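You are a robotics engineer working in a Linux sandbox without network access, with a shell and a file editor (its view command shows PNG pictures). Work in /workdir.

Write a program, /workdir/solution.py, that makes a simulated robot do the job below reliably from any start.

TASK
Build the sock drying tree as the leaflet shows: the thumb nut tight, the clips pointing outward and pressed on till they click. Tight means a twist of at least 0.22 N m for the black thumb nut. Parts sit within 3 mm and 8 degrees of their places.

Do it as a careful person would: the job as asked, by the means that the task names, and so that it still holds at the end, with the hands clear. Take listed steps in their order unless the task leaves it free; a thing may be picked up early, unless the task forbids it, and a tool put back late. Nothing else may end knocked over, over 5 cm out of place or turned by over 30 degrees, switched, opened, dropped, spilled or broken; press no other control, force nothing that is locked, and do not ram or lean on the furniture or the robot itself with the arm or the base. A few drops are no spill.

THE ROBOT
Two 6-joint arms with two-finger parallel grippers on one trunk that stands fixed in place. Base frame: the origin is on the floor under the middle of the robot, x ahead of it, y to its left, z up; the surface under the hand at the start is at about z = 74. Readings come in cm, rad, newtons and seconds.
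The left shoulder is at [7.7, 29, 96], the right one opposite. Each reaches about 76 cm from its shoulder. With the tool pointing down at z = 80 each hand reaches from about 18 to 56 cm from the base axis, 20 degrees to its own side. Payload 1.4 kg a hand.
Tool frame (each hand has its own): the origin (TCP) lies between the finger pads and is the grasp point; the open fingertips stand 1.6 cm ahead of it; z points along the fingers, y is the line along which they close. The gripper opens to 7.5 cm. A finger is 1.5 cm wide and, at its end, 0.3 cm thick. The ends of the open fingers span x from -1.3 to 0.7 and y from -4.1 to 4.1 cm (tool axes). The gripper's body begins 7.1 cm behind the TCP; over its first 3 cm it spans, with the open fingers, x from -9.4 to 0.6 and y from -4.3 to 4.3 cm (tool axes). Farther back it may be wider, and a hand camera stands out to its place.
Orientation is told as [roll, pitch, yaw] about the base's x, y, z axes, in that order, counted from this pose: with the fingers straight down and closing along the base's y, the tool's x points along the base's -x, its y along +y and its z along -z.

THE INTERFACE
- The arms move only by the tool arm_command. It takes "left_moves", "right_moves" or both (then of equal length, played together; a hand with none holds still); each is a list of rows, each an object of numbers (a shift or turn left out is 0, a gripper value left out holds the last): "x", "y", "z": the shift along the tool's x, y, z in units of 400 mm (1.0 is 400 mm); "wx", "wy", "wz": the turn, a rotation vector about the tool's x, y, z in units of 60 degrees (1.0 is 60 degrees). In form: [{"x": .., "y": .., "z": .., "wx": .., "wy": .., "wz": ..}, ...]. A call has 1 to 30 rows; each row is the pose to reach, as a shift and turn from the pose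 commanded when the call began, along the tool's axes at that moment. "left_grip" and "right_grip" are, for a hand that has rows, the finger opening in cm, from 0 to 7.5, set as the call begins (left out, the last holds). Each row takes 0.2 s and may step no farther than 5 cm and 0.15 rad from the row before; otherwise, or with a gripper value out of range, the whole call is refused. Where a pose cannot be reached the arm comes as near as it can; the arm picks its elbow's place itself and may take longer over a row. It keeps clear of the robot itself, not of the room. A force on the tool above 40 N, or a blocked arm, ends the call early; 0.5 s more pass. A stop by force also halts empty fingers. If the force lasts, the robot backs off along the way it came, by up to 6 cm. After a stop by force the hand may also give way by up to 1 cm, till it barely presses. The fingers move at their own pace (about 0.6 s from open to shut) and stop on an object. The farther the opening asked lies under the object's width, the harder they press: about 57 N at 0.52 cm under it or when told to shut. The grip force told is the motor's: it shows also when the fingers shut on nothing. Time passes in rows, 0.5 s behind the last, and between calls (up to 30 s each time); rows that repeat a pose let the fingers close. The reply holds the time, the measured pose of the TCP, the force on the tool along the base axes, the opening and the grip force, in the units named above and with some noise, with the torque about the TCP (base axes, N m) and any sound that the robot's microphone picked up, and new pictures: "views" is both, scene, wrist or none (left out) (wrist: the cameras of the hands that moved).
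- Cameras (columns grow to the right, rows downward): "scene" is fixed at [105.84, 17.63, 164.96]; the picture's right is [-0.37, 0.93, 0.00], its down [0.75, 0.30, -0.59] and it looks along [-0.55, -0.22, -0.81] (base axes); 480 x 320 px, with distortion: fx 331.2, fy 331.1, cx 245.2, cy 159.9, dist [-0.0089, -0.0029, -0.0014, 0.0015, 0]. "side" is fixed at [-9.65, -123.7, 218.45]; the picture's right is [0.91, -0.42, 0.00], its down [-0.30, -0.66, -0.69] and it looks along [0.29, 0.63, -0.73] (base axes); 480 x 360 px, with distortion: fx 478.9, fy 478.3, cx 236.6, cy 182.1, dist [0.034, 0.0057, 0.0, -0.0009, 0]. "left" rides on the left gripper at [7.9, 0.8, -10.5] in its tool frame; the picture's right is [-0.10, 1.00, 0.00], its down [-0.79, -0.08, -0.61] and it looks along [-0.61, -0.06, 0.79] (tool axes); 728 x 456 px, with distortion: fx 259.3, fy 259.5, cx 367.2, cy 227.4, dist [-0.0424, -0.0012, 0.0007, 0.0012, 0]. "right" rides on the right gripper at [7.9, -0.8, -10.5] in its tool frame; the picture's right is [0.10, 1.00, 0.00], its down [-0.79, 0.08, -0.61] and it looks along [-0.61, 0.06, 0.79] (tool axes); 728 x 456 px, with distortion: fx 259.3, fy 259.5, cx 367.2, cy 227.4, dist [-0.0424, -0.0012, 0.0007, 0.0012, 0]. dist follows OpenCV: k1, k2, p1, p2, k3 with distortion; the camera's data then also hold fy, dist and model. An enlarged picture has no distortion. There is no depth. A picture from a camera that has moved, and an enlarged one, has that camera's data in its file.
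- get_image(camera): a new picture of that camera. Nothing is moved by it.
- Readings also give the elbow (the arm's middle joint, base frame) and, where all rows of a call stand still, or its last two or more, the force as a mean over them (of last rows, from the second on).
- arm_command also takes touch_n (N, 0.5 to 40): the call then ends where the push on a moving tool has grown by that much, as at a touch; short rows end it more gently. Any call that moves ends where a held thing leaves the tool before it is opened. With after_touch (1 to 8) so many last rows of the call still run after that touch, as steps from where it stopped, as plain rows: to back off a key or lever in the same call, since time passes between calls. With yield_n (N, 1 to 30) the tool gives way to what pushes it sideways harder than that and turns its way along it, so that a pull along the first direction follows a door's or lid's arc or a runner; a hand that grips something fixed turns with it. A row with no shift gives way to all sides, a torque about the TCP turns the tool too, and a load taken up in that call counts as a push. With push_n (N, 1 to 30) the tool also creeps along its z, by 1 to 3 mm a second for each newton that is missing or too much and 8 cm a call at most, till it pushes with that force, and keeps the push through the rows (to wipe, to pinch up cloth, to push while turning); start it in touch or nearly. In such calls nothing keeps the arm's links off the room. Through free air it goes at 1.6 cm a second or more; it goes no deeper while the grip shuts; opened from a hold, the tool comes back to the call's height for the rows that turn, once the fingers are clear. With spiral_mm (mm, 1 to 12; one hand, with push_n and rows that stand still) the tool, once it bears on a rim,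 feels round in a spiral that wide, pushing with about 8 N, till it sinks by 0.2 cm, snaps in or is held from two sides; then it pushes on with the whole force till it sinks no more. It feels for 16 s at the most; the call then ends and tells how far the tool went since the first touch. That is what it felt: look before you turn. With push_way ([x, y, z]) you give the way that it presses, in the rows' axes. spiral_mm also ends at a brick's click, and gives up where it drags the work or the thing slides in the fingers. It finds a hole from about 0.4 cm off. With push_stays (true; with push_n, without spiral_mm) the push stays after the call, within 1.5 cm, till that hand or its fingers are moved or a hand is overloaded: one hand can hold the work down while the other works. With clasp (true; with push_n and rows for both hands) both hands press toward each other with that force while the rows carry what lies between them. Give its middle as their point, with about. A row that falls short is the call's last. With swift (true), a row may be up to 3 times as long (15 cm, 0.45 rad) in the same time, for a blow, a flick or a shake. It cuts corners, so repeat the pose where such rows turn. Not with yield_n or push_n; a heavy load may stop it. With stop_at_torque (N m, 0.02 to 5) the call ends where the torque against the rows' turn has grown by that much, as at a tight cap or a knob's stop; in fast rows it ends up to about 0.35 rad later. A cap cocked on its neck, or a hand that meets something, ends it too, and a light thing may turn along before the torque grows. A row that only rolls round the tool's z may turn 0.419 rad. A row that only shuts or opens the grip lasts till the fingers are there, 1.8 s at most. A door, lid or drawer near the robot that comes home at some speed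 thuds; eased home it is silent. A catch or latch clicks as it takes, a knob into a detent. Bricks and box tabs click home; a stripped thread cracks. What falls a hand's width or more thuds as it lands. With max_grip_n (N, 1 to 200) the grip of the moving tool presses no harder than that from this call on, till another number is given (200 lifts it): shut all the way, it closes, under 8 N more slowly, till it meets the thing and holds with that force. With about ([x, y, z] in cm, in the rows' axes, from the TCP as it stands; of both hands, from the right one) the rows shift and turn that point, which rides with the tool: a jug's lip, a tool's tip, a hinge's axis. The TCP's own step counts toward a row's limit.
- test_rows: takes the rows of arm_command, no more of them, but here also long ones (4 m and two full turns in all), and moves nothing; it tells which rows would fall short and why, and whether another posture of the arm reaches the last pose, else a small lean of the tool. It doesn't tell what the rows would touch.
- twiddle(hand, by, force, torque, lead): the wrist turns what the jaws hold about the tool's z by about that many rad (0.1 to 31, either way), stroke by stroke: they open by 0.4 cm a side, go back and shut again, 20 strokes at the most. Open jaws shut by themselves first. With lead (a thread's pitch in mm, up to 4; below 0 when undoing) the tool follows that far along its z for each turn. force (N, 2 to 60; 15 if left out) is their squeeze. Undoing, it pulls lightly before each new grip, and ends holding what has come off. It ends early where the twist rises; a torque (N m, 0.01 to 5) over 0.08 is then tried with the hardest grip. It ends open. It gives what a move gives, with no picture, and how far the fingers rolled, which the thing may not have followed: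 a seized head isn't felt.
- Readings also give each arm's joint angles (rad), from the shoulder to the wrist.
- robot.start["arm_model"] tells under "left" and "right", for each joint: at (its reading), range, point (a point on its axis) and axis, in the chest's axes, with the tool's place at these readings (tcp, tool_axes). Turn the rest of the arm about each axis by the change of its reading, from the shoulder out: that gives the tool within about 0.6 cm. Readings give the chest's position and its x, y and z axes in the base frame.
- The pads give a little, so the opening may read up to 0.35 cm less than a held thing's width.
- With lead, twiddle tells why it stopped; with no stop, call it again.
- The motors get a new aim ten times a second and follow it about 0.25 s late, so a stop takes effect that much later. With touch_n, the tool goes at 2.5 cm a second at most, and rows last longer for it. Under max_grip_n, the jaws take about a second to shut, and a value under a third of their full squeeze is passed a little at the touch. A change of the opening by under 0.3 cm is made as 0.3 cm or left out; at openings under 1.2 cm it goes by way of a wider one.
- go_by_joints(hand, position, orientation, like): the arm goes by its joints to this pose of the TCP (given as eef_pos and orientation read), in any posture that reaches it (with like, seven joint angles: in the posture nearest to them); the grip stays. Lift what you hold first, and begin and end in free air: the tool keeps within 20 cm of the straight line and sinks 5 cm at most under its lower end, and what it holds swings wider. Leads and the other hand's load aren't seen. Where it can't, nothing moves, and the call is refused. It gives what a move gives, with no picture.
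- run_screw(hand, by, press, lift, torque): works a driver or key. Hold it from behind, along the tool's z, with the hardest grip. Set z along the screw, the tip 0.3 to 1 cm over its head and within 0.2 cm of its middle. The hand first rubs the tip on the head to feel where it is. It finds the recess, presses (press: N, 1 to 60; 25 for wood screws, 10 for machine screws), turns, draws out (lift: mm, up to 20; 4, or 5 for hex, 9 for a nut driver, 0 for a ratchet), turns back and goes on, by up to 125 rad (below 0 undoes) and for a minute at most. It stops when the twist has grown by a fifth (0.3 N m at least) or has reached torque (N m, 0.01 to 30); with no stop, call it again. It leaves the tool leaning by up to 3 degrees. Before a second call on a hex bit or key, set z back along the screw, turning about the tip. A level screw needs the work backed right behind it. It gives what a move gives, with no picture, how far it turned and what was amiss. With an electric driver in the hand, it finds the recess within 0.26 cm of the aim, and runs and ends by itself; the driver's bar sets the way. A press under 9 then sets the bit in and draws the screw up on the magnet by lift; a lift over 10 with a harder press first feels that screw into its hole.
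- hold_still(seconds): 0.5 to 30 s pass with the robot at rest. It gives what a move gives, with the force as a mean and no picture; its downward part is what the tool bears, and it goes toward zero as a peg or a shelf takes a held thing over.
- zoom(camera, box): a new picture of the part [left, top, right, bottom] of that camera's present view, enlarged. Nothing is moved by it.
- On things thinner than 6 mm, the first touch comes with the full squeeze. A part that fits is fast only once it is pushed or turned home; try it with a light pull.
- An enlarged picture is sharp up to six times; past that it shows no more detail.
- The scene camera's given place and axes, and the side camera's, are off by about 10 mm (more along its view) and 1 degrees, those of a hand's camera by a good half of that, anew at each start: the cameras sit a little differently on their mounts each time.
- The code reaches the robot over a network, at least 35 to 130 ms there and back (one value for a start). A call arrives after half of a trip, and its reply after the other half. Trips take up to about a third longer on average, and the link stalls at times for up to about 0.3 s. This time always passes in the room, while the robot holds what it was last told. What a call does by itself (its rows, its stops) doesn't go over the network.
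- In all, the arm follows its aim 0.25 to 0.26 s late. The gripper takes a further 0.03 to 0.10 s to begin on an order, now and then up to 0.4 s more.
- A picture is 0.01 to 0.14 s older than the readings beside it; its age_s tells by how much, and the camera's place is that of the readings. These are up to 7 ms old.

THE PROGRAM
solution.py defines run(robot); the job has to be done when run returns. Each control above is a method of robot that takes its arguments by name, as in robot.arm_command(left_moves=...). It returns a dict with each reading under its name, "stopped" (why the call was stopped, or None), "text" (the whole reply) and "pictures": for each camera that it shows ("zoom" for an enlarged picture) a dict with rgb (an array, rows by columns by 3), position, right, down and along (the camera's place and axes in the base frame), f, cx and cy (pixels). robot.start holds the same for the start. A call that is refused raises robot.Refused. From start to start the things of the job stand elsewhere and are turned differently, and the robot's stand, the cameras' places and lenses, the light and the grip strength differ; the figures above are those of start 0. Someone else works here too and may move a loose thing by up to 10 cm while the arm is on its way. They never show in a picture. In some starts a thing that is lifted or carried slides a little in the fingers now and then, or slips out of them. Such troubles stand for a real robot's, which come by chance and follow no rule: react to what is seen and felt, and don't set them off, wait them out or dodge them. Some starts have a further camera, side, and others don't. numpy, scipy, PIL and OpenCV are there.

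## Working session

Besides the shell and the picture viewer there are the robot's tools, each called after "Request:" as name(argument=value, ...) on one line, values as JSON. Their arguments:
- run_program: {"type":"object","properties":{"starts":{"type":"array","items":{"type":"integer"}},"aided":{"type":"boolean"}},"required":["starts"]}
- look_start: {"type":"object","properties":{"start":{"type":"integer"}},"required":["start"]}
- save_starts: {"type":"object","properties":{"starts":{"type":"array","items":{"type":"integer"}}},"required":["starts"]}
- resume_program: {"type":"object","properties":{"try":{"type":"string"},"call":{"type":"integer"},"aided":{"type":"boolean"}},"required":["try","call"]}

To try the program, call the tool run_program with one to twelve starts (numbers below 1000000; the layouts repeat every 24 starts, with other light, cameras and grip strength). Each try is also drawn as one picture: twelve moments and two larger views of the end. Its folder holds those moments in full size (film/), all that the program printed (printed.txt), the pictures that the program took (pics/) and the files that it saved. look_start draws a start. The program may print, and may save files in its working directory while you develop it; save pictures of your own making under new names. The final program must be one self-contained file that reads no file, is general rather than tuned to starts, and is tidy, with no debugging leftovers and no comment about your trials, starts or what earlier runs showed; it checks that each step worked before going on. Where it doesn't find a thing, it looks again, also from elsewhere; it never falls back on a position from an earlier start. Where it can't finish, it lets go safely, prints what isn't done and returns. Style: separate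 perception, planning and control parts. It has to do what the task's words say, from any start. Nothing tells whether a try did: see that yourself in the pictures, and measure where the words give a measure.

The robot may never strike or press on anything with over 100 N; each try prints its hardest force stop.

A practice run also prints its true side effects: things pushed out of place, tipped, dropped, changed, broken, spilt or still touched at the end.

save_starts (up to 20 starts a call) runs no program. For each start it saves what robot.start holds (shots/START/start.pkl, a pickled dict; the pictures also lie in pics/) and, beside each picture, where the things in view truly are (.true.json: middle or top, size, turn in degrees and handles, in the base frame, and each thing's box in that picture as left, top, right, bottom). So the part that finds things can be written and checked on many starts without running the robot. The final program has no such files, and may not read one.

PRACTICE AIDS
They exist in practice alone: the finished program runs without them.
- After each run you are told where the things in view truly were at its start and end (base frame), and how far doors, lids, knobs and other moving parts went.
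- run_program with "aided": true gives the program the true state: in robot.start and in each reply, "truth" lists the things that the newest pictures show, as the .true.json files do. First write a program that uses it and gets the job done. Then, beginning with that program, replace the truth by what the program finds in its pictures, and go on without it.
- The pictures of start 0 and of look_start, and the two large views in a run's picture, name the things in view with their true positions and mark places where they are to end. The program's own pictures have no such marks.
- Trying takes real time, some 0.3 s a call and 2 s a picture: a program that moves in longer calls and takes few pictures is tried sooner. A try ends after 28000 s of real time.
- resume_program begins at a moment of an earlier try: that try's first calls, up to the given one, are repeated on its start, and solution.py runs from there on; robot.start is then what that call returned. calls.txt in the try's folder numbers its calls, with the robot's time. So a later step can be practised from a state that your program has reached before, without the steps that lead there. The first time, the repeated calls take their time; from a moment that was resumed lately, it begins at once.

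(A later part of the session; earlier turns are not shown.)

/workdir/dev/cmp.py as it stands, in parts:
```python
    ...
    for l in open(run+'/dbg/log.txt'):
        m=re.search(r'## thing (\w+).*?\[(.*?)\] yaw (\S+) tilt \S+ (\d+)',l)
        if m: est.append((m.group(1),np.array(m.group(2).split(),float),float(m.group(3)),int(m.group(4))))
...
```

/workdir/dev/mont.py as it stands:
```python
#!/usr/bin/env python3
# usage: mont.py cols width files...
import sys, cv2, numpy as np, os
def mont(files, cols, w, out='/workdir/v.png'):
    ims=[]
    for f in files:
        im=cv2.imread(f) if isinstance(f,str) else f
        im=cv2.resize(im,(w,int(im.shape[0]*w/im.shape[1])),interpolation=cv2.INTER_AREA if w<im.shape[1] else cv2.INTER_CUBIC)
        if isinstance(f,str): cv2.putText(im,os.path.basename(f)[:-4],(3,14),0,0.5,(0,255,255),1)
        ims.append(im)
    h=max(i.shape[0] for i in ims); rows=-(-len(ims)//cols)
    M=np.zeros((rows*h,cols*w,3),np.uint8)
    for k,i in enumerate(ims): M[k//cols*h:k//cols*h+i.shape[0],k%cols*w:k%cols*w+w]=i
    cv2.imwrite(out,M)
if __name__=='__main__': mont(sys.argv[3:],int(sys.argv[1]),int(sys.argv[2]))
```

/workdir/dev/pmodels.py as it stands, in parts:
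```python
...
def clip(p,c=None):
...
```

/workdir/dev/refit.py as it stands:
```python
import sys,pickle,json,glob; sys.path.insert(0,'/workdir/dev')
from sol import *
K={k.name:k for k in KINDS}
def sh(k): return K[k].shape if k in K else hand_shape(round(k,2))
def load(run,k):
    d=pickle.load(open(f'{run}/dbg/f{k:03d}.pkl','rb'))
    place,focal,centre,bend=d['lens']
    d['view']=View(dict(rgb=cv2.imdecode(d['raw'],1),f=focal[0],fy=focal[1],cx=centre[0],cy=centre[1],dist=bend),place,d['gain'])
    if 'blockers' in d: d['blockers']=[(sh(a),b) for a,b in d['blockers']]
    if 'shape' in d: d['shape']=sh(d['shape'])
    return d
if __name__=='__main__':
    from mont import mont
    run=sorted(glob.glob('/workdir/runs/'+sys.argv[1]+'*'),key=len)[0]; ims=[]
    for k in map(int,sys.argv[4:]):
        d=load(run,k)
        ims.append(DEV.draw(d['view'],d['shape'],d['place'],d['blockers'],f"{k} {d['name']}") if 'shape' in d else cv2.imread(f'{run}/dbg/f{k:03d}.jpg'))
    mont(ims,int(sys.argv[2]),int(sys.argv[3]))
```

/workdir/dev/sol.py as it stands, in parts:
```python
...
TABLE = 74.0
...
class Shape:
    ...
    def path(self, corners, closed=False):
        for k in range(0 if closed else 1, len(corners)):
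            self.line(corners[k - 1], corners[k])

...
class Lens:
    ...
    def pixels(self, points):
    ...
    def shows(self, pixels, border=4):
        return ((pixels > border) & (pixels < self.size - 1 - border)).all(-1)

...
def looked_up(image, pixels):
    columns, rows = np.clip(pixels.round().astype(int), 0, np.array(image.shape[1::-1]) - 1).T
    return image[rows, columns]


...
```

View /workdir/v.png

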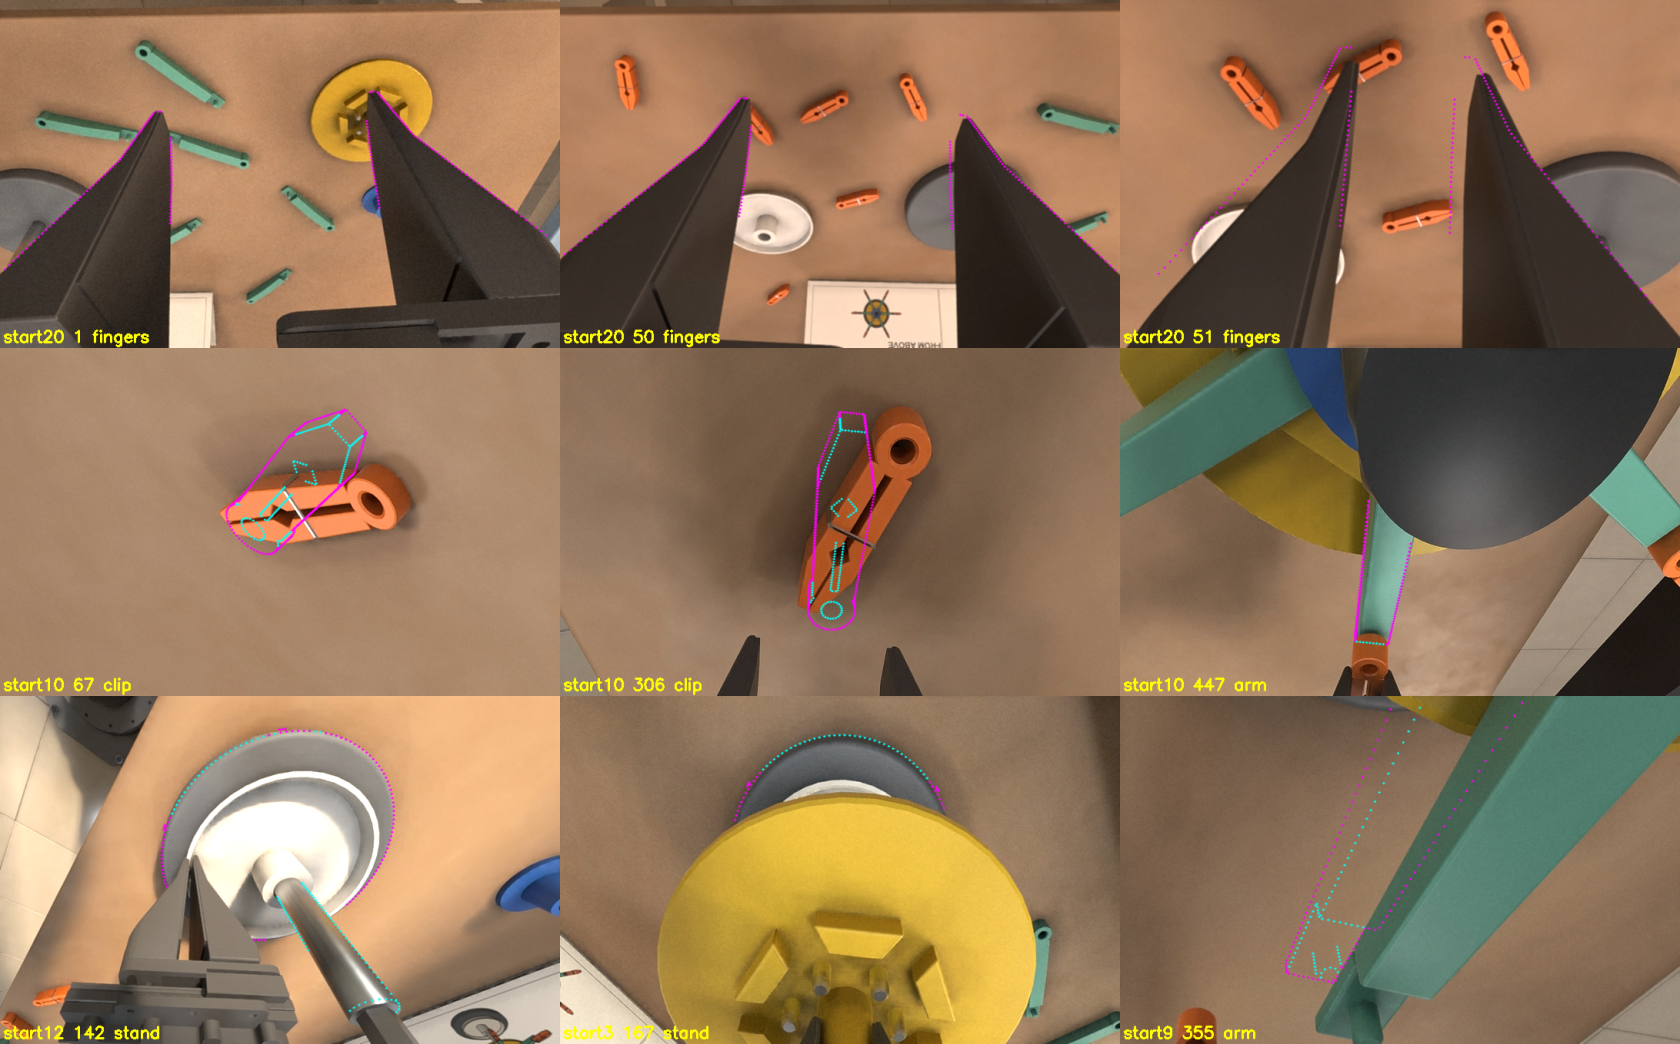

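```bash
cd /workdir && awk '$1>=900 && $1<=968' runs/024_start9/dbg/log.txt | cut -c1-230 | head -110
```

```text
 900 move r [26.13  3.31 89.16] miss [ 0.3 -3.7  0.1  2.2 -5.9 -1.9] F [-0.6  0.   9.5] T [-0.09 -0.14  0.07] w 1.21
 900 ## press 8 [-0.6  0.   9.5] [ 0.02 -0.12  0.09] 
 901 move r [26.11  3.28 89.13] miss [-0.2 -2.4 -0.2  3.4 -4.8 -4.3] F [-1.  -0.3 11.4] T [-0.13 -0.11  0.03] w 1.21
 901 ## press 10 [-1.  -0.3 11.4] [-0.   -0.15  0.06] 
 902 ## reply None ['heard: snap']
 902 move r [26.08  3.3  89.03] miss [ 1.2  2.5 -3.7  6.9 -6.3 -1.2] F [-1.6 -0.3 12.9] T [-0.13 -0.2   0.06] w 1.21
 902 ## press 12 [-1.6 -0.3 12.9] [-0.03 -0.14 -0.04] heard: snap
 903 move r [26.16  3.38 89.22] miss [ 0.9 -0.7 -6.9  6.4 -5.7 -4.2] F [-0.1  0.3  7.6] T [-0.07 -0.19 -0.02] w 1.21
 904 move r [26.11  3.44 89.3 ] miss [ 1.9 -2.6 -7.1  6.6 -3.9 -1.8] F [-0.4 -0.1  3.8] T [-0.03 -0.12  0.02] w 1.21
 906 move r [26.08  3.33 92.66] miss [-1.   7.  -3.3  3.   0.  -1.4] F [-0.4  0.1 -1.1] T [ 0.   -0.02  0.  ] w 2.0
 907 fit 336 arm OK seen 22.6 out 0.94 det 0.93 col 0.95 at [33.99 -1.9  86.74] yaw 145.7 tilt 1.4 d [0.48 0.3  0.49] [0.37 0.46 0.03]
 908 fit 337 clip OK seen 30.1 out 0.98 det 0.98 col 0.98 at [26.99  2.85 87.26] yaw 145.7 tilt 1.4 d [ 0.52 -0.2  -0.87] [ 0.14 -0.09 -0.01]
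 908 ## confirm clip True [-0.48 -0.12 -0.74] [-0.19  0.01 -0.  ]
 908 ## checkpoint 908 sim 1612 real 2483
 908 ## grasp clip right [ 18.97 -44.41  74.61] cost 4.713 pitch 30.0 skew 0.0
 909 move r [ 19.61 -46.05  79.61] miss [ 6.6 -1.9 -6.4  5.6 -2.7  0.2] F [0.7 0.2 0.6] T [0.03 0.02 0.02] w 3.01
 910 glance 338 []
 911 fit 339 clip OK seen 23.1 out 0.98 det 0.98 col 0.98 at [ 17.84 -42.47  73.96] yaw -71.6 tilt 0.6 d [-4.77 -0.55 -0.56] [0.04 0.58 0.27]
 912 move r [ 19.52 -46.13  79.56] miss [ 0.9 -0.4 -7.7  2.8  5.3  0.5] F [-0.5  0.   0.6] T [-0.03  0.   -0.01] w 3.01
 913 move r [ 19.35 -46.01  76.96] miss [ 1.  -7.  -0.1  3.4  2.7  0.3] F [-0.4  0.   0.6] T [0.01 0.02 0.01] w 3.01
 914 ease r [ 19.47 -46.17  75.99] miss [ 1.7  1.5 -8.7  2.4 -0.2  1.3] F [-0.1 -0.9  0.4] T [ 0.01  0.   -0.01] w 3.01
 914 settle [-1.12  1.71 -0.15] [ 0.19 -0.01 -0.07]
 915 ease r [ 19.33 -46.02  75.96] miss [-0.2  2.  -2.6  1.3 -0.5 -0.1] F [ 0.1 -0.9  1.1] T [ 0.   -0.04  0.  ] w 3.01
 915 settle [0.28 0.1  0.08] [-0.08 -0.11 -0.02]
 916 ## gripped 1.3 of 1.25
 917 move r [ 19.32 -46.02  79.31] miss [ 0.8  8.  -3.8 -2.   0.9  0.5] F [ 0.1 -0.7 -0.5] T [-0.06  0.02  0.  ] w 1.3
 918 fit 340 held clip OK seen 18.7 out 0.96 det 0.97 col 0.97 at [ 18.08 -42.37  77.27] yaw -70.4 tilt 1.7 d [-0.71  0.77 -1.04] [ 0.03 -1.98  1.66]
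 918 ## put down clip [ 24.  -48.   74.6] -20.0
 919 move r [ 25.59 -48.71  79.53] miss [-5.1 -5.3  3.7 -6.8  3.4  1.6] F [-1.6  1.1 -0.1] T [-0.02 -0.03 -0.03] w 1.3
 920 glance 341 []
 921 fit 342 held clip OK seen 19.6 out 0.98 det 0.96 col 0.66 at [ 21.97 -47.42  77.53] yaw -20.4 tilt 2.4 d [-1.27 -0.69 -0.36] [-0.55 -0.11  1.78]
 922 move r [ 25.76 -48.74  76.91] miss [-1.1 -1.6 -7.3  3.9  1.2 -1.1] F [ 0.4  0.2 -0.9] T [ 0.01 -0.01  0.  ] w 1.3
 923 ease r [ 25.6  -48.62  75.87] miss [ 0.   2.4  0.4 -3.3 -1.4  0.4] F [-1.5  1.1  0. ] T [0.   0.01 0.  ] w 1.3
 925 move r [ 25.53 -48.5   79.18] miss [ 1.3  8.5 -0.7 -1.  -0.2  1. ] F [-0.6 -0.3 -1.2] T [ 0.   -0.04 -0.01] w 2.79
 926 fit 343 clip OK seen 23.2 out 1.00 det 1.00 col 0.86 at [ 22.02 -47.33  73.91] yaw -20.1 tilt 0.1 d [ 0.42 -0.43 -0.95] [-0.05 -0.12 -0.1 ]
 926 ## checkpoint 926 sim 1648 real 2511
 926 ## grasp clip right [ 23.95 -48.03  74.6 ] cost 1.038 pitch 15.0 skew 0.0
 927 move r [ 22.59 -47.42  79.29] miss [-0.2  3.4  4.1  0.9 -0.2 -1.7] F [ 0.3 -0.9  0.1] T [0.04 0.02 0.  ] w 3.1
 928 glance 344 ['clip']
 929 fit 345 clip OK seen 28.1 out 0.99 det 0.99 col 0.96 at [ 22.16 -47.28  74.01] yaw -20.3 tilt 0.1 d [1.81 0.25 0.16] [ 0.01 -0.11 -0.19]
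 930 move r [ 22.87 -47.44  79.44] miss [ 2.8 -1.3  2.8 -1.8 -0.2  3.4] F [ 1.6 -0.2 -1.1] T [ 0.01 -0.03  0.  ] w 3.1
 931 ## reply None ["right hand out of reach, approached as far as the arm can: row 4 (row 4: the arm would meet the robot's body; short by 0.6 cm and 0.0 rad)"]
 931 move r [ 22.67 -47.37  78.18] miss [ -1.7 -62.2 -10.8  75.    1.4  -0.5] F [ 0.4 -0.6  0.6] T [ 0.    0.01 -0.01] w 3.1
 932 ## reply None ["right hand out of reach, approached as far as the arm can: row 15 (row 15: the arm would meet the robot's body; short by 0.5 cm and 0.017 rad)"]
 932 ease r [ 22.71 -47.29  78.15] miss [  2.6 -98.  -14.7 110.5  -0.2   3.2] F [0.3 1.4 0.7] T [-0.01  0.01 -0.01] w 3.1
 932 settle [  1.83  -2.96 -21.8 ] [-0.1  -0.05  0.04]
 933 ## reply None ["right hand out of reach, approached as far as the arm can: row 13 (row 13: the arm would meet the robot's body; short by 0.5 cm and 0.035 rad)"]
 933 ease r [ 22.3  -46.93  78.64] miss [  -1.8 -131.    -4.7  138.1    3.1    3.2] F [ 0.6 -1.3  0.2] T [ 0.02  0.04 -0.01] w 3.1
 933 settle [  5.94  -6.6  -26.66] [-0.43 -0.11  0.24]
 934 ease r [ 22.23 -46.83  78.78] miss [  -3.  -143.2    1.7  140.3    8.    -3.9] F [0.5 0.1 0.7] T [ 0.02 -0.01  0.04] w 3.1
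 934 settle [  6.5   -7.59 -28.07] [-0.38  0.18 -0.15]
 935 ## reply None ["right hand out of reach, approached as far as the arm can: row 19 (row 19: the arm would meet the robot's body; short by 0.3 cm and 0.017 rad)"]
 935 ease r [ 22.18 -46.91  78.78] miss [  -1.2 -139.7   -3.1  145.    -1.5    1.9] F [ 0.3 -0.5  0.6] T [ 0.01 -0.02 -0.01] w 3.1
 935 settle [  7.14  -6.76 -28.08] [-0.24 -0.31  0.2 ]
 936 ## gripped 0.0 of 1.25
 937 ## TROUBLE the fingers did not close well on the clip ['build', 'advance', 'take', 'close_on']
 937 ## checkpoint 937 sim 1673 real 2525
 938 move r [ 20.31 -45.12  86.03] miss [ -2.1 -76.6 -47.7 128.    1.9  -2.7] F [ 0.5  0.4 -0.4] T [-0.02  0.01 -0.08] w 2.99
 938 ## checkpoint 938 sim 1674 real 2526
 938 ## grasp clip right [ 24.05 -48.01  74.6 ] cost 3.287 pitch 10.0 skew 0.0
 939 move r [ 22.28 -46.96  81.76] miss [ -2.3 -98.7  -8.8 111.1   2.4  -2.1] F [-0.8 -1.6  1.6] T [0.   0.02 0.01] w 2.99
 940 glance 346 ['clip']
 941 fit 347 clip OK seen 28.1 out 0.99 det 0.99 col 0.96 at [ 22.11 -47.16  73.95] yaw -20.2 tilt 0.2 d [ 0.36  1.22 -0.43] [0.08 0.14 0.05]
 942 move r [ 22.31 -46.85  81.68] miss [  0.6 -95.2  -8.4 111.9  -2.6  -2.1] F [-0.5  1.   0.8] T [ 0.02  0.01 -0.01] w 2.99
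 943 move r [ 22.15 -46.57  78.93] miss [   0.9 -112.    15.1  105.2    2.1   -3. ] F [-1.4  0.7  0.2] T [0.04 0.04 0.02] w 2.99
 944 ease r [ 22.34 -46.76  78.12] miss [   2.7 -107.    10.7  102.    -2.5    4.8] F [-0.8  0.2  0.8] T [0.02 0.02 0.05] w 2.99
 944 settle [  7.58  -7.92 -21.73] [-0.31 -0.47  0.14]
 945 ease r [ 22.58 -47.02  78.03] miss [   0.1 -100.2    7.5   88.7    2.1   -3.4] F [-0.3 -0.2  0.1] T [-0.02 -0.02 -0.01] w 2.99
 945 settle [  5.01  -5.24 -20.77] [-0.03  0.09 -0.22]
 946 ease r [ 22.74 -47.16  77.89] miss [ -0.3 -90.9   3.4  80.8   3.3  -3.5] F [-1.2 -0.1  0.4] T [ 0.01 -0.02  0.05] w 2.99
 946 settle [  3.45  -3.86 -19.39] [ 0.04  0.25 -0.21]
 947 ease r [ 22.83 -47.31  77.74] miss [  1.2 -80.8  -0.9  73.8  -2.3  -1.1] F [-0.9  0.4  0.1] T [0.02 0.   0.02] w 2.99
 947 settle [  2.57  -2.24 -17.89] [ 0.29  0.08 -0.1 ]
 948 ## gripped 0.0 of 1.25
 949 ## TROUBLE the fingers did not close well on the clip ['build', 'advance', 'take', 'close_on']
 949 ## checkpoint 949 sim 1708 real 2544
 950 move r [ 22.53 -46.99  84.26] miss [  1.  -30.1 -38.8  61.7   1.2  -0.2] F [ 0.9  0.3 -1.9] T [ 0.   -0.04  0.02] w 2.99
 950 ## checkpoint 950 sim 1710 real 2545
 950 ## grasp clip right [ 24.16 -47.94  74.6 ] cost 3.286 pitch 10.0 skew 0.0
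 951 move r [ 22.88 -47.43  80.88] miss [ -0.9 -54.9 -12.6  62.2  -2.3  -0.1] F [ 0.4 -1.   0.7] T [0.   0.01 0.01] w 2.99
 952 glance 348 ['clip']
 953 fit 349 clip OK seen 28.2 out 0.98 det 0.99 col 0.96 at [ 22.08 -47.23  73.96] yaw -20.3 tilt 0.2 d [-1.02 -0.16 -0.38] [ 0.07  0.13 -0.15]
 954 move r [ 22.64 -47.21  78.09] miss [ -4.2 -68.2   8.4  54.4   7.1  -3.1] F [0.4 0.9 1.6] T [-0.04  0.   -0.03] w 2.99
 955 ease r [ 22.82 -47.38  77.43] miss [  0.4 -70.4   4.2  55.8  -0.7   0.8] F [-0.6 -0.3  0.9] T [ 0.    0.   -0.02] w 2.99
 955 settle [  2.25  -2.15 -14.8 ] [0.31 0.25 0.03]
 956 ease r [ 22.95 -47.52  77.22] miss [  1.5 -59.1   1.7  43.9  -3.9   5.1] F [ 0.3 -0.1  0.4] T [ 0.02  0.01 -0.02] w 2.99
 956 settle [  0.93  -0.71 -12.74] [0.53 0.28 0.24]
 957 ease r [ 22.91 -47.42  77.06] miss [  1.9 -50.8   0.5  44.8  -0.6   0.8] F [ 0.3 -0.9  2.7] T [0.12 0.23 0.04] w 2.99
 957 settle [  1.38  -1.87 -11.09] [ 0.13  0.08 -0.06]
 958 ease r [ 22.83 -47.59  77.02] miss [  0.5 -47.4  -1.5  42.9 -10.6   6.3] F [0.9 0.4 3.1] T [0.2  0.37 0.02] w 2.99
 958 settle [  2.24  -0.07 -10.71] [ 0.51 -0.26  0.42]
 959 ## gripped 1.08 of 1.25
 960 move r [ 23.2  -47.89  82.76] miss [  1.1   9.8 -33.9  17.1   1.4   2. ] F [ 0.2  0.4 -1.5] T [-0.02  0.   -0.01] w 1.08
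 961 fit 350 held clip OK seen 16.4 out 0.98 det 0.97 col 0.99 at [ 22.65 -47.61  79.77] yaw -21.8 tilt 1.0 d [1.69 0.24 0.39] [ 1.23 -0.47 -1.16]
 961 ## mount clip right [36.49  7.39 87.19] 84.715 strain 1.17
 963 move r [33.52 10.46 90.81] miss [  13.   169.4 -197.3   36.6  -12.8    1.2] F [ 0.2  0.9 -0.5] T [-0.01 -0.03  0.01] w 1.08
 964 fit 351 arm OK seen 25.0 out 1.00 det 0.96 col 0.69 at [36.19 -0.89 86.81] yaw 83.5 tilt 1.2 d [4.73 1.9  1.34] [ 0.56 -0.28 -1.17]
 965 fit 352 held clip OK seen 16.6 out 1.00 det 0.94 col 0.68 at [33.19  9.77 87.67] yaw 84.7 tilt 0.6 d [-0.44  1.57  0.33] [ 0.23  1.08 -1.41]
 966 ## reply None ["right hand out of reach, approached as far as the arm can: row 5 (row 5: the arm can't take that pose from this posture; short by 0.9 cm and 0.017 rad)"]
 966 move r [38.28  9.89 91.4 ] miss [   6.8  122.4 -192.6   20.4   -7.1  -12.5] F [1.  0.9 0. ] T [-0.05  0.06  0.06] w 1.08
 967 ## reply None ["right hand out of reach, approached as far as the arm can: row 1 (row 1: the arm can't take that pose from this posture; short by 1.1 cm and 0.035 rad)"]
 967 move r [38.57 10.48 91.25] miss [   8.8  153.6 -265.1   34.5  -12.2  -13.1] F [-0.6 -1.1  0. ] T [0.   0.01 0.01] w 1.08
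 968 ## reply None ["right hand out of reach, approached as far as the arm can: row 1 (row 1: the arm can't take that pose from this posture; short by 2.2 cm and 0.035 rad)"]
 968 ease r [38.57 10.48 91.25] miss [   8.6  160.9 -291.3   53.1  -12.4  -13.4] F [-1.1 -1.   0.1] T [-0.01  0.03 -0.01] w 1.08
 968 settle [-18.68 -26.22   4.86] [-2.92  3.34 -1.1 ]
```

```bash
cd /workdir && cat dev/t_beam.py | head -40; grep -l "out of reach" runs/*/dbg/log.txt runs/*/calls.txt runs/*/printed.txt 2>/dev/null; awk '$1>=370 && $1<=376' runs/024_start3/dbg/log.txt | cut -c1-200; awk '$1>=135 && $1<=153' runs/024_start7/dbg/log.txt | cut -c1-200
```

```text
from fit0 import *
import mont
np.set_printoptions(precision=2,suppress=True,linewidth=170)
def beam(p,c=None):
    s=PShape('dark',2,c); o=[(p['x0'],-p['y']),(p['x1'],-p['y']),(p['x1'],p['y']),(p['x0'],p['y'])]
    for z in (p['z0'],p['z1']): s.path([(x,y,z) for x,y in o],True)
    for x,y in o: s.line((x,y,p['z0']),(x,y,p['z1']))
    s.prism(o,p['z0'],p['z1']); return s
P=dict(x0=-8,x1=14,y=42,z0=83,z1=89)
vs=[]
for s in range(24):
    d=pickle.load(open(f'/workdir/shots/{s}/start.pkl','rb'))['pictures']
    vs+=[View(d[c]) for c in ('scene','side') if c in d]
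vs=[v for v in vs if len(samples(v,beam(P),inverse(v.T))[0])>90][:14]
Ts=[inverse(v.T) for v in vs]
for R in (10,8,6,4,3,2):
    sh=beam(P); ms=[measure(v,sh,T,R,'e') for v,T in zip(vs,Ts)]; keys=list(P)
    def f(x):
        s=beam(dict(zip(keys,x[:5])),sh.counts); e=x[5:].reshape(-1,6)
        return np.r_[np.concatenate([resid(v,s,pose(d[:3],d[3:])@inverse(v.T),m)/max(.5,R/4) for v,m,d in zip(vs,ms,e)]),(e/[.8,.8,1.2,.012,.012,.012]).ravel()*2]
    x=least_squares(f,np.r_[list(P.values()),np.zeros(6*len(vs))] if R==10 else x,loss='soft_l1',max_nfev=6,x_scale='jac').x
    P=dict(zip(keys,x[:5])); Ts=[pose(d[:3],d[3:])@inverse(v.T) for v,d in zip(vs,x[5:].reshape(-1,6))]
    print(x[:5])
mont.mont([draw(v,beam(P),T,1) for v,T in zip(vs[:6],Ts)],3,480)
runs/024_start9/dbg/log.txt
 370 fit 189 stand OK seen 18.8 out 0.98 det 0.95 col 1.00 at [35.32 -3.35 74.01] yaw 14.8 tilt 0.6 d [-0.65 -0.18 -0.03] [ 0.24  0.32 -0.22]
 371 fit 190 held hub OK seen 105.9 out 0.95 det 0.95 col 1.00 at [35.49 -3.32 85.99] yaw -165.0 tilt 0.3 d [1.46 1.02 1.06] [ 0.55 -0.71 -0.85]
 371 ## offset [-0.06 -0.02 -0.02] [ 0.4   0.26 -0.03] True
 373 move r [35.29 -3.49 93.36] miss [ 0.7  1.8 -2.7 -3.1 -1.9 -1.4] F [-0.1 -0.8 -1.1] T [-0.03  0.   -0.01] w 2.85
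 374 fit 191 stand OK seen 16.0 out 1.00 det 0.99 col 0.98 at [35.41 -3.35 74.11] yaw 14.9 tilt 0.3 d [ 0.21 -0.09  0.95] [ 0.11  0.02 -0.09]
 375 fit 192 hub OK seen 126.9 out 0.96 det 0.97 col 1.00 at [35.49 -3.32 85.97] yaw -165.1 tilt 0.2 d [ 0.48  0.36 -0.42] [ 0.12 -0.14 -0.09]
 375 ## confirm hub True [-0.56 -0.22 -0.4 ] [-0.09  0.17 -0.09]
 375 ## checkpoint 375 sim 718 real 710
 375 ## grasp arm right [26.98 14.02 74.69] cost 0.358 pitch 10.0 skew 0.0
 375 ## TROUBLE the right hand found no free way ['build', 'advance', 'take', 'approach', 'travel']
 375 ## checkpoint 375 sim 718 real 712
 376 move r [35.28 -3.46 93.22] miss [ 0.7  1.4 -1.2 -0.3 -0.9 -1. ] F [-0.9 -0.8 -0.9] T [ 0.04 -0.02  0.01] w 2.85
 376 ## checkpoint 376 sim 720 real 712
 376 ## grasp arm right [26.98 14.02 74.69] cost 0.358 pitch 10.0 skew 0.0
 376 ## TROUBLE the right hand found no free way ['build', 'advance', 'take', 'approach', 'travel']
 376 ## checkpoint 376 sim 720 real 714
 135 move r [ 30.13 -32.96  79.45] miss [ 0.8  3.3 -3.6  4.9 -0.   0.7] F [-0.2 -0.8 -2.5] T [ 0.02 -0.01 -0.01] w 2.75
 136 fit 93 clip OK seen 28.2 out 0.99 det 0.99 col 0.98 at [ 28.16 -33.69  74.05] yaw 20.3 tilt 0.1 d [0.05 0.16 0.49] [-0.01 -0.11  0.16]
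 136 ## checkpoint 136 sim 131 real 156
 136 ## grasp clip right [ 36.05 -16.57  74.6 ] cost 1.95 pitch 0.0 skew 0.0
 137 move r [ 36.08 -16.57  79.51] miss [ 0.7 -3.9  1.3  0.1 -3.   4.7] F [-1.5 -1.6  0.2] T [0.04 0.03 0.04] w 3.05
 138 glance 94 ['clip', 'clip', 'clip']
 139 fit 95 clip OK seen 30.2 out 0.99 det 0.99 col 0.98 at [ 37.78 -15.34  74.01] yaw -145.8 tilt 0.0 d [-0.08  0.54  0.07] [ 0.03 -0.01  0.09]
 140 move r [ 35.97 -16.59  76.68] miss [ 0.3  3.  -4.5  8.4  0.5 -3.1] F [0.2 0.  0. ] T [-0.03 -0.01 -0.02] w 3.05
 141 ease r [ 36.06 -16.5   75.98] miss [ 2.  -5.1  2.8 -2.3 -0.7  0.2] F [-1.  -0.5 -0.1] T [0. 0. 0.] w 3.05
 141 settle [-0.11 -0.68 -1.13] [-0.07  0.23 -0.11]
 142 ## gripped 1.23 of 1.25
 143 move r [ 36.   -16.61  79.28] miss [-1.3  5.5  1.6 -2.8  0.3  0.7] F [-1.6  0.3 -1.5] T [0.02 0.   0.  ] w 1.23
 144 fit 96 held clip OK seen 23.0 out 0.98 det 0.98 col 0.96 at [ 37.76 -15.46  77.29] yaw -146.9 tilt 0.7 d [ 0.59 -0.14 -0.01] [-0.67  0.12 -1.09]
 144 ## put down clip [ 24.  -42.   74.6] -120.0
 145 move r [ 24.1  -42.01  79.51] miss [ 2.8  4.4 -7.1  5.4 -1.3  4.4] F [ 0.  -0.3 -1.4] T [0.01 0.06 0.01] w 1.23
 146 glance 97 []
 147 fit 98 held clip OK seen 23.0 out 0.98 det 0.99 col 0.98 at [ 25.13 -40.15  77.57] yaw -120.1 tilt 0.5 d [0.53 0.16 0.14] [-0.48 -0.02 -1.16]
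 148 move r [ 24.01 -41.99  76.78] miss [ 0.1  0.3 -2.3  4.2  1.2 -0.1] F [-0.3  0.4  1.4] T [ 0.01 -0.01  0.02] w 1.23
 149 ease r [ 24.09 -42.05  75.89] miss [-2.7  2.5  0.1 -6.5  3.6 -2.7] F [ 0.8 -0.2 -0.6] T [-0.02 -0.01  0.02] w 1.23
 150 ## reply None ['heard: thud']
 151 move r [ 24.1  -42.14  79.35] miss [-4.2 -1.8  3.5 -7.8  1.6 -4. ] F [ 1.5  0.2 -1.4] T [-0.02 -0.02  0.01] w 2.73
 152 fit 99 clip BAD seen 32.9 out 0.03 det 0.06 col 0.00 at [ 25.09 -40.45  74.  ] yaw -121.0 tilt 0.0 d [-0.54 -2.34 -0.03] [-0.02  0.01 -1.02]
 152 fit 100 clip moved BAD seen 32.9 out 0.04 det 0.06 col 0.00 at [ 25.09 -40.45  74.  ] yaw -121.0 tilt 0.0 d [-0.56 -2.4   0.02] [-0.01 -0.01 -0.99]
 152 ## checkpoint 152 sim 159 real 182
 152 ## grasp clip right [ 35.19 -10.55  74.6 ] cost 2.416 pitch 0.0 skew 0.0
 153 move r [ 35.31 -10.57  79.4 ] miss [ 0.1  1.2 -4.4  1.5 -4.5 -2.1] F [-1.1 -0.6  1. ] T [0.03 0.   0.  ] w 3.02
```

```bash
cd /workdir && awk '$1>=1105 && $1<=1153' runs/024_start10/dbg/log.txt | cut -c1-200 | grep -v " move "; awk '$1>=952 && $1<=989' runs/024_start10/dbg/log.txt | cut -c1-200 | grep -E "##|fit"
```

```text
1105 fit 408 held clip OK seen 11.6 out 0.99 det 0.97 col 0.62 at [ 58.04 -47.21  76.97] yaw -19.9 tilt 0.8 d [ 0.05 -0.07  0.18] [ 0.04 -0.05 -0.15]
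1107 ease r [ 58.84 -47.57  75.69] miss [-0.3  2.5 -8.3 15.1  2.  -1.3] F [-1.1 -0.1  0. ] T [-0.04 -0.02 -0.02] w 1.2
1110 fit 409 clip OK seen 27.4 out 0.95 det 0.96 col 0.92 at [ 58.12 -47.25  73.94] yaw -19.7 tilt 0.1 d [ 1.57 -0.01 -0.65] [0.03 0.12 0.23]
1110 ## checkpoint 1110 sim 2033 real 3153
1110 ## grasp clip right [ 60.15 -47.98  74.6 ] cost 2.227 pitch 20.0 skew 0.0
1112 glance 410 ['clip']
1113 fit 411 clip OK seen 27.8 out 0.98 det 0.99 col 0.95 at [ 58.06 -47.23  73.83] yaw -19.5 tilt 0.3 d [-1.2   0.37 -1.65] [0.05 0.27 0.13]
1115 ease r [ 58.89 -47.5   75.94] miss [-0.1 -1.8  4.6 -3.4  1.8 -1. ] F [-1.9  0.2 -0.8] T [ 0.02 -0.01  0.03] w 3.09
1115 settle [ 0.16 -0.27  0.39] [-0.07  0.04 -0.09]
1116 ## gripped 1.2 of 1.25
1118 fit 412 held clip OK seen 16.3 out 0.99 det 1.00 col 0.99 at [ 58.03 -47.27  76.84] yaw -19.6 tilt 0.4 d [0.04 0.34 0.32] [ 0.09  0.18 -0.11]
1118 ## mount clip right [36.18  6.72 87.67] 88.372 strain 0.083
1121 fit 413 arm OK seen 27.6 out 0.97 det 0.94 col 0.97 at [35.89 -1.71 87.17] yaw 88.6 tilt 3.4 d [-0.23  0.68  0.73] [0.27 0.32 0.18]
1122 fit 414 held clip OK seen 16.2 out 0.98 det 0.98 col 0.98 at [36.38  6.88 90.69] yaw 87.8 tilt 3.1 d [-0.25 -0.02  0.38] [-0.27 -0.05 -0.43]
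1125 ease r [36.44  7.67 91.13] miss [  2.1   7.2 -13.4   1.7   0.7   2.3] F [ 0.8  0.1 -0.1] T [ 0.01 -0.01  0.01] w 1.2
1125 settle [-0.69 -2.7  -0.43] [-0.23  0.1  -0.01]
1126 ease r [36.35  7.56 91.25] miss [  2.    3.2 -11.9   6.8   0.9  -0.3] F [-1.5 -0.9 -1. ] T [-0.01 -0.03  0.02] w 1.2
1126 settle [ 0.12 -1.59 -1.68] [-0.13  0.05 -0.14]
1127 ease r [36.34  7.51 90.98] miss [ 2.6  1.2  1.8 -4.6 -3.1  2.2] F [-1.6 -1.5  0.8] T [0.01 0.   0.04] w 1.2
1127 settle [ 0.23 -0.96  0.96] [0.04 0.14 0.01]
1128 ease r [36.4   7.47 91.11] miss [ 0.5 -1.2  0.9 -3.3 -0.7  0.5] F [1.4 0.9 0.6] T [0.02 0.01 0.04] w 1.2
1128 settle [-0.37 -0.6  -0.33] [-0.13  0.15  0.01]
1129 fit 415 arm OK seen 25.2 out 0.98 det 0.94 col 0.88 at [35.89 -1.8  87.14] yaw 88.5 tilt 3.7 d [-0.09 -0.42  0.16] [-0.26  0.42 -0.06]
1130 fit 416 held clip OK seen 16.1 out 0.99 det 0.97 col 0.98 at [36.23  6.8  89.22] yaw 88.5 tilt 3.6 d [-0.29  0.    0.37] [-0.17  0.19 -0.47]
1130 ## offset [0.1  0.02 1.52] [-0.21 -0.53  0.04] True
1131 ease r [36.36  7.36 89.9 ] miss [-0.7 -0.3 -9.  12.1  1.6  0.3] F [0.9 1.1 0.7] T [-0.01  0.01 -0.02] w 1.2
1132 fit 417 arm OK seen 17.9 out 0.91 det 0.89 col 0.83 at [35.91 -1.88 87.14] yaw 88.4 tilt 4.2 d [ 0.12 -0.98  0.05] [-0.11  0.55 -0.07]
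1133 fit 418 held clip OK seen 15.1 out 0.99 det 0.97 col 0.98 at [36.15  6.69 88.  ] yaw 88.6 tilt 4.0 d [-0.28 -0.01  0.38] [-0.19  0.2  -0.43]
1133 ## offset [0.02 0.05 0.29] [-0.2  -0.08  0.17] True
1134 ease r [36.4   7.24 89.91] miss [-3.  -5.5 -2.1  7.   0.7  0.5] F [ 1.3 -0.3  2.2] T [ 0.    0.03 -0.03] w 1.2
1135 fit 419 arm OK seen 16.9 out 0.97 det 0.92 col 0.77 at [35.9  -1.91 87.18] yaw 88.4 tilt 4.7 d [-0.06 -0.78  0.38] [ 0.16  0.55 -0.03]
1136 fit 420 held clip OK seen 14.8 out 0.99 det 0.97 col 0.98 at [36.22  6.58 87.97] yaw 88.4 tilt 4.3 d [-0.28  0.02  0.37] [-0.2   0.22 -0.41]
1136 ## offset [-0.04 -0.02  0.23] [-0.44  0.03 -0.08] True
1137 ## press 6 [-1.5 -1.4  4.1] [ 0.13 -0.16  0.14] 
1138 ## press 8 [1.4 0.6 8.8] [-0.02 -0.08  0.1 ] 
1139 ## press 10 [-2.4 -2.1  8.4] [ 0.07 -0.15  0.06] 
1140 ## press 12 [ 1.1  0.1 12.8] [ 0.08 -0.18  0.03] 
1141 ## press 14 [-1.3 -2.1 13.2] [ 0.03 -0.17 -0.04] 
1142 ## press 16 [ 0.1 -1.5 15.6] [ 0.06 -0.19 -0.07] 
1143 ## press 18 [-0.2  0.1 17.5] [ 0.03 -0.22 -0.09] 
1144 ## press 20 [-0.7 -1.1 18.3] [ 0.06 -0.25 -0.14] 
1145 ## press 22 [ 0.3 -1.  21.5] [ 0.03 -0.21 -0.17] 
1146 ## press 24 [ 0.  -0.9 22.9] [-0.03 -0.38 -0.34] 
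1147 ## press 26 [-1.2 -2.8 25.2] [-0.13 -0.31 -0.4 ] 
1148 ## press 28 [ 0.  -0.8 25.9] [-0.05 -0.38 -0.41] 
1149 ## press 30 [-0.4 -0.4 26.9] [-0.17 -0.41 -0.9 ] 
1150 ## press 32 [-1.7 -2.3 28. ] [-0.08 -0.47 -0.94] 
1152 ## TROUBLE the clip did not click ['build', 'advance', 'mount', 'press_till_click']
1152 ## checkpoint 1152 sim 2110 real 3290
1153 ## put down clip [ 54.  -27.   74.6] 0.0
 952 fit 350 held clip OK seen 16.6 out 1.00 det 0.99 col 1.00 at [ 28.81 -59.92  77.24] yaw -129.0 tilt 1.0 d [ 0.87  0.56 -0.07] [-0.8   0.46 -0.02]
 952 ## mount clip right [36.17  7.14 87.15] 87.915 strain 0.421
 955 fit 351 arm OK seen 30.7 out 0.94 det 0.95 col 0.98 at [35.83 -1.27 86.75] yaw 88.5 tilt 0.9 d [-0.24  0.9   0.71] [ 0.18 -0.22  0.59]
 956 fit 352 held clip OK seen 16.5 out 0.99 det 0.99 col 0.91 at [35.93  7.14 90.53] yaw 87.5 tilt 1.0 d [-0.23 -0.96 -0.21] [ 0.67 -0.05 -0.25]
 963 fit 353 arm OK seen 25.8 out 0.97 det 0.98 col 0.98 at [35.94 -1.48 86.84] yaw 88.1 tilt 0.8 d [ 0.98 -1.4   1.37] [ 0.05 -0.11 -0.41]
 964 fit 354 held clip OK seen 16.5 out 0.99 det 0.98 col 0.92 at [36.05  7.19 88.34] yaw 88.4 tilt 1.4 d [-0.41 -1.   -0.26] [ 0.65  0.14 -0.31]
 964 ## offset [0.13 0.14 1.06] [ 0.58 -0.03  0.27] True
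 966 fit 355 arm OK seen 22.6 out 0.89 det 0.90 col 0.98 at [35.87 -1.54 86.87] yaw 88.3 tilt 1.1 d [-0.03 -1.1   0.95] [-0.01  0.22  0.18]
 967 fit 356 held clip OK seen 16.5 out 1.00 det 1.00 col 0.92 at [36.25  7.09 87.85] yaw 87.9 tilt 0.9 d [-0.29 -0.99 -0.2 ] [ 0.66  0.15 -0.3 ]
 967 ## offset [ 0.09 -0.11  0.52] [-0.52 -0.33 -0.37] True
 967 ## stuck 0.942 -0.423 [-0.01  0.24  0.  ]
 972 fit 357 arm OK seen 27.6 out 0.99 det 0.98 col 0.98 at [35.86 -1.53 86.93] yaw 88.3 tilt 1.2 d [-0.11 -0.36  1.  ] [ 0.12  0.02 -0.04]
 973 fit 358 held clip OK seen 16.5 out 1.00 det 0.99 col 0.91 at [36.08  7.22 88.72] yaw 88.4 tilt 1.1 d [-0.29 -0.97 -0.2 ] [ 0.67  0.16 -0.31]
 973 ## offset [0.26 0.07 1.33] [0.03 0.26 0.07] True
 975 fit 359 arm OK seen 22.9 out 0.88 det 0.88 col 0.98 at [35.93 -1.61 86.93] yaw 88.2 tilt 1.2 d [ 0.71 -0.79  0.47] [-0.06  0.09 -0.09]
 976 fit 360 held clip OK seen 16.5 out 0.99 det 0.99 col 0.91 at [36.13  7.12 87.86] yaw 88.3 tilt 1.2 d [-0.52 -0.94 -0.17] [ 0.62  0.15 -0.3 ]
 976 ## offset [0.2  0.07 0.45] [-0.11 -0.13  0.1 ] True
 978 fit 361 arm OK seen 22.3 out 0.88 det 0.89 col 0.97 at [35.93 -1.66 86.95] yaw 88.2 tilt 1.5 d [ 0.44 -0.89  0.49] [-0.11  0.22 -0.02]
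 979 fit 362 held clip OK seen 16.5 out 0.99 det 0.99 col 0.93 at [36.24  7.03 87.84] yaw 88.1 tilt 1.6 d [-0.29 -0.97 -0.18] [ 0.6   0.15 -0.32]
 979 ## offset [ 0.15 -0.05  0.41] [-0.26 -0.72 -0.16] True
 981 fit 363 arm OK seen 22.3 out 0.95 det 0.96 col 0.98 at [35.92 -1.64 86.93] yaw 88.1 tilt 1.4 d [ 0.13 -0.23 -0.01] [ 0.05 -0.13 -0.16]
 982 fit 364 held clip OK seen 16.5 out 0.99 det 0.99 col 0.92 at [36.28  7.01 87.85] yaw 88.3 tilt 1.8 d [-0.29 -0.98 -0.15] [ 0.5   0.15 -0.33]
 982 ## offset [ 0.15 -0.06  0.41] [ 0.13 -0.55  0.18] True
 984 fit 365 arm OK seen 21.8 out 0.87 det 0.87 col 0.98 at [35.89 -1.68 86.95] yaw 88.1 tilt 1.5 d [-0.2  -0.5   0.14] [-0.03  0.1   0.05]
 985 fit 366 held clip OK seen 16.5 out 0.99 det 0.99 col 0.91 at [36.27  7.01 87.82] yaw 88.3 tilt 1.6 d [-0.3  -0.97 -0.14] [ 0.42  0.15 -0.34]
 985 ## offset [ 0.18 -0.07  0.37] [-0.18 -0.62  0.1 ] True
 987 fit 367 arm OK seen 21.8 out 0.87 det 0.87 col 0.98 at [35.91 -1.71 86.95] yaw 88.1 tilt 1.6 d [ 0.13 -0.43  0.1 ] [-0.13  0.17 -0.02]
 988 fit 368 held clip OK seen 16.5 out 1.00 det 0.99 col 0.93 at [36.26  7.02 87.78] yaw 88.2 tilt 1.7 d [-0.53 -0.74 -0.01] [ 0.3   0.15 -0.34]
 988 ## offset [ 0.24 -0.02  0.35] [-0.24 -0.65  0.12] True
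 988 ## TROUBLE the clip doesn't go all the way down ['build', 'advance', 'mount', 'lower_home']
 988 ## checkpoint 988 sim 1796 real 2781
 989 ## put down clip [ 54.  -27.   74.6] 0.0
```

```bash
cd /workdir && python3 dev/mont.py 3 600 runs/024_start7/dbg/f097.jpg runs/024_start7/dbg/map.png runs/024_start7/dbg/f003.jpg runs/024_start22/dbg/map.png runs/024_start5/dbg/map.png runs/024_start3/dbg/map.png; grep -H -E "## (gone|surplus)" runs/024*/dbg/log.txt | sed 's/runs.024_//; s/.dbg.log.txt//' | cut -c1-100 | head -40
```

```text
start11:  99 ## gone clip [ 35.17 -16.88  74.6 ]
start12: 133 ## surplus thumb nut [ 34.13 -53.12  75.21]
start12: 169 ## surplus thumb nut [91.89  0.28 75.2 ]
start2:  99 ## gone arm [36.75  3.94 74.71]
start20:  75 ## surplus clip [ 36.88 -14.93  74.6 ]
start20:  82 ## surplus clip [ 76.69 -35.46  74.6 ]
start20:  98 ## surplus arm [41.82 15.77 74.7 ]
start20: 155 ## surplus arm [33.88 13.35 74.7 ]
start20: 502 ## surplus arm [57.32  8.95 74.7 ]
start20: 507 ## surplus arm [31.55 13.86 74.7 ]
start20: 514 ## surplus arm [43.14 15.43 74.7 ]
start20: 518 ## surplus arm [32.48 13.76 74.7 ]
start20: 542 ## surplus arm [42.49 16.26 74.7 ]
start20: 552 ## surplus arm [57.24  9.16 74.7 ]
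start20: 555 ## surplus arm [42.97 15.34 74.7 ]
start20: 558 ## surplus arm [32.26 14.17 74.7 ]
start3: 106 ## gone clip [38.76  6.67 74.6 ]
start7:  36 ## surplus clip [ 35.57 -10.39  74.6 ]
start7:  75 ## surplus clip [ 44.3  -14.04  74.6 ]
start7: 187 ## gone clip [ 43.74 -36.16  74.65]
start9: 823 ## gone clip [ 52.99 -25.17  74.59]
```

View /workdir/v.png

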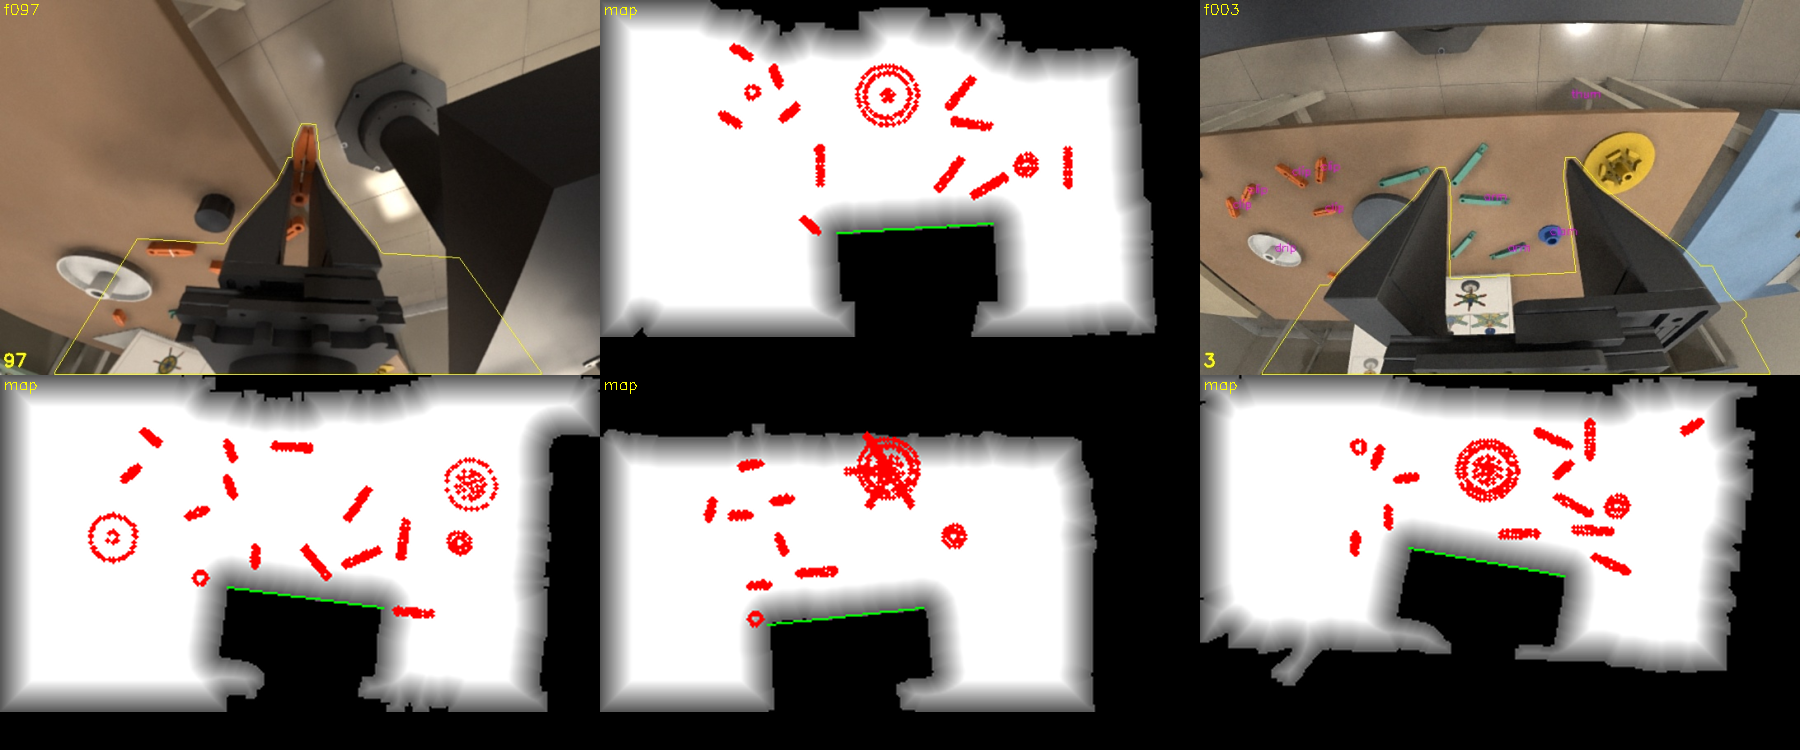

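```bash
cd /workdir && cat > dev/t_map.py <<'E'
import sys,re; sys.path.insert(0,'/workdir/dev')
from refit import *
from mont import mont
def survey(run):
    ks=[]
    for l in open(run+'/dbg/log.txt'):
        if '## thing' in l: break
        m=re.match(r'\s*(\d+) glance (\d+)',l)
        if m: ks.append(int(m[2]))
    out=[]
    for k in ks:
        d=load(run,k); v=d['view']; out.append((v,np.unpackbits(d['covered'])[:456*728].reshape(456,728)))
    return out
if __name__=='__main__':
  ims=[]
  for run in sorted(glob.glob('/workdir/runs/024*')):
    views=survey(run); M=TableMap
    cells = np.stack(np.meshgrid(*map(np.arange, M.SIZE), indexing="ij"), -1)
    points = np.concatenate([M.ORIGIN + cells * M.CELL, np.full((*M.SIZE, 1), TABLE)], -1).reshape(-1, 3)
    S=[];
    for v,m in views:
        p=v.pixels(points); seen=v.shows(p)&(looked_up(m,p)==0)
        S.append(np.where(seen[:,None],np.c_[looked_up(v.rgb,p),looked_up(v.hsv,p)],np.nan))
    med=np.nan_to_num(np.nanmedian(S,0)).reshape(*M.SIZE,6)
    a=(np.clip(med[...,2::-1],0,1)*255).astype(np.uint8); b=cv2.applyColorMap(np.clip(med[...,4]*400,0,255).astype(np.uint8),cv2.COLORMAP_JET)
    im=np.ascontiguousarray(np.vstack([a,b])); cv2.putText(im,run[-7:],(2,170),0,.5,(255,255,255),1); ims.append(im)
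  mont(ims,6,320)
E
python3 -W ignore dev/t_map.py
```

```text
(no output)
```

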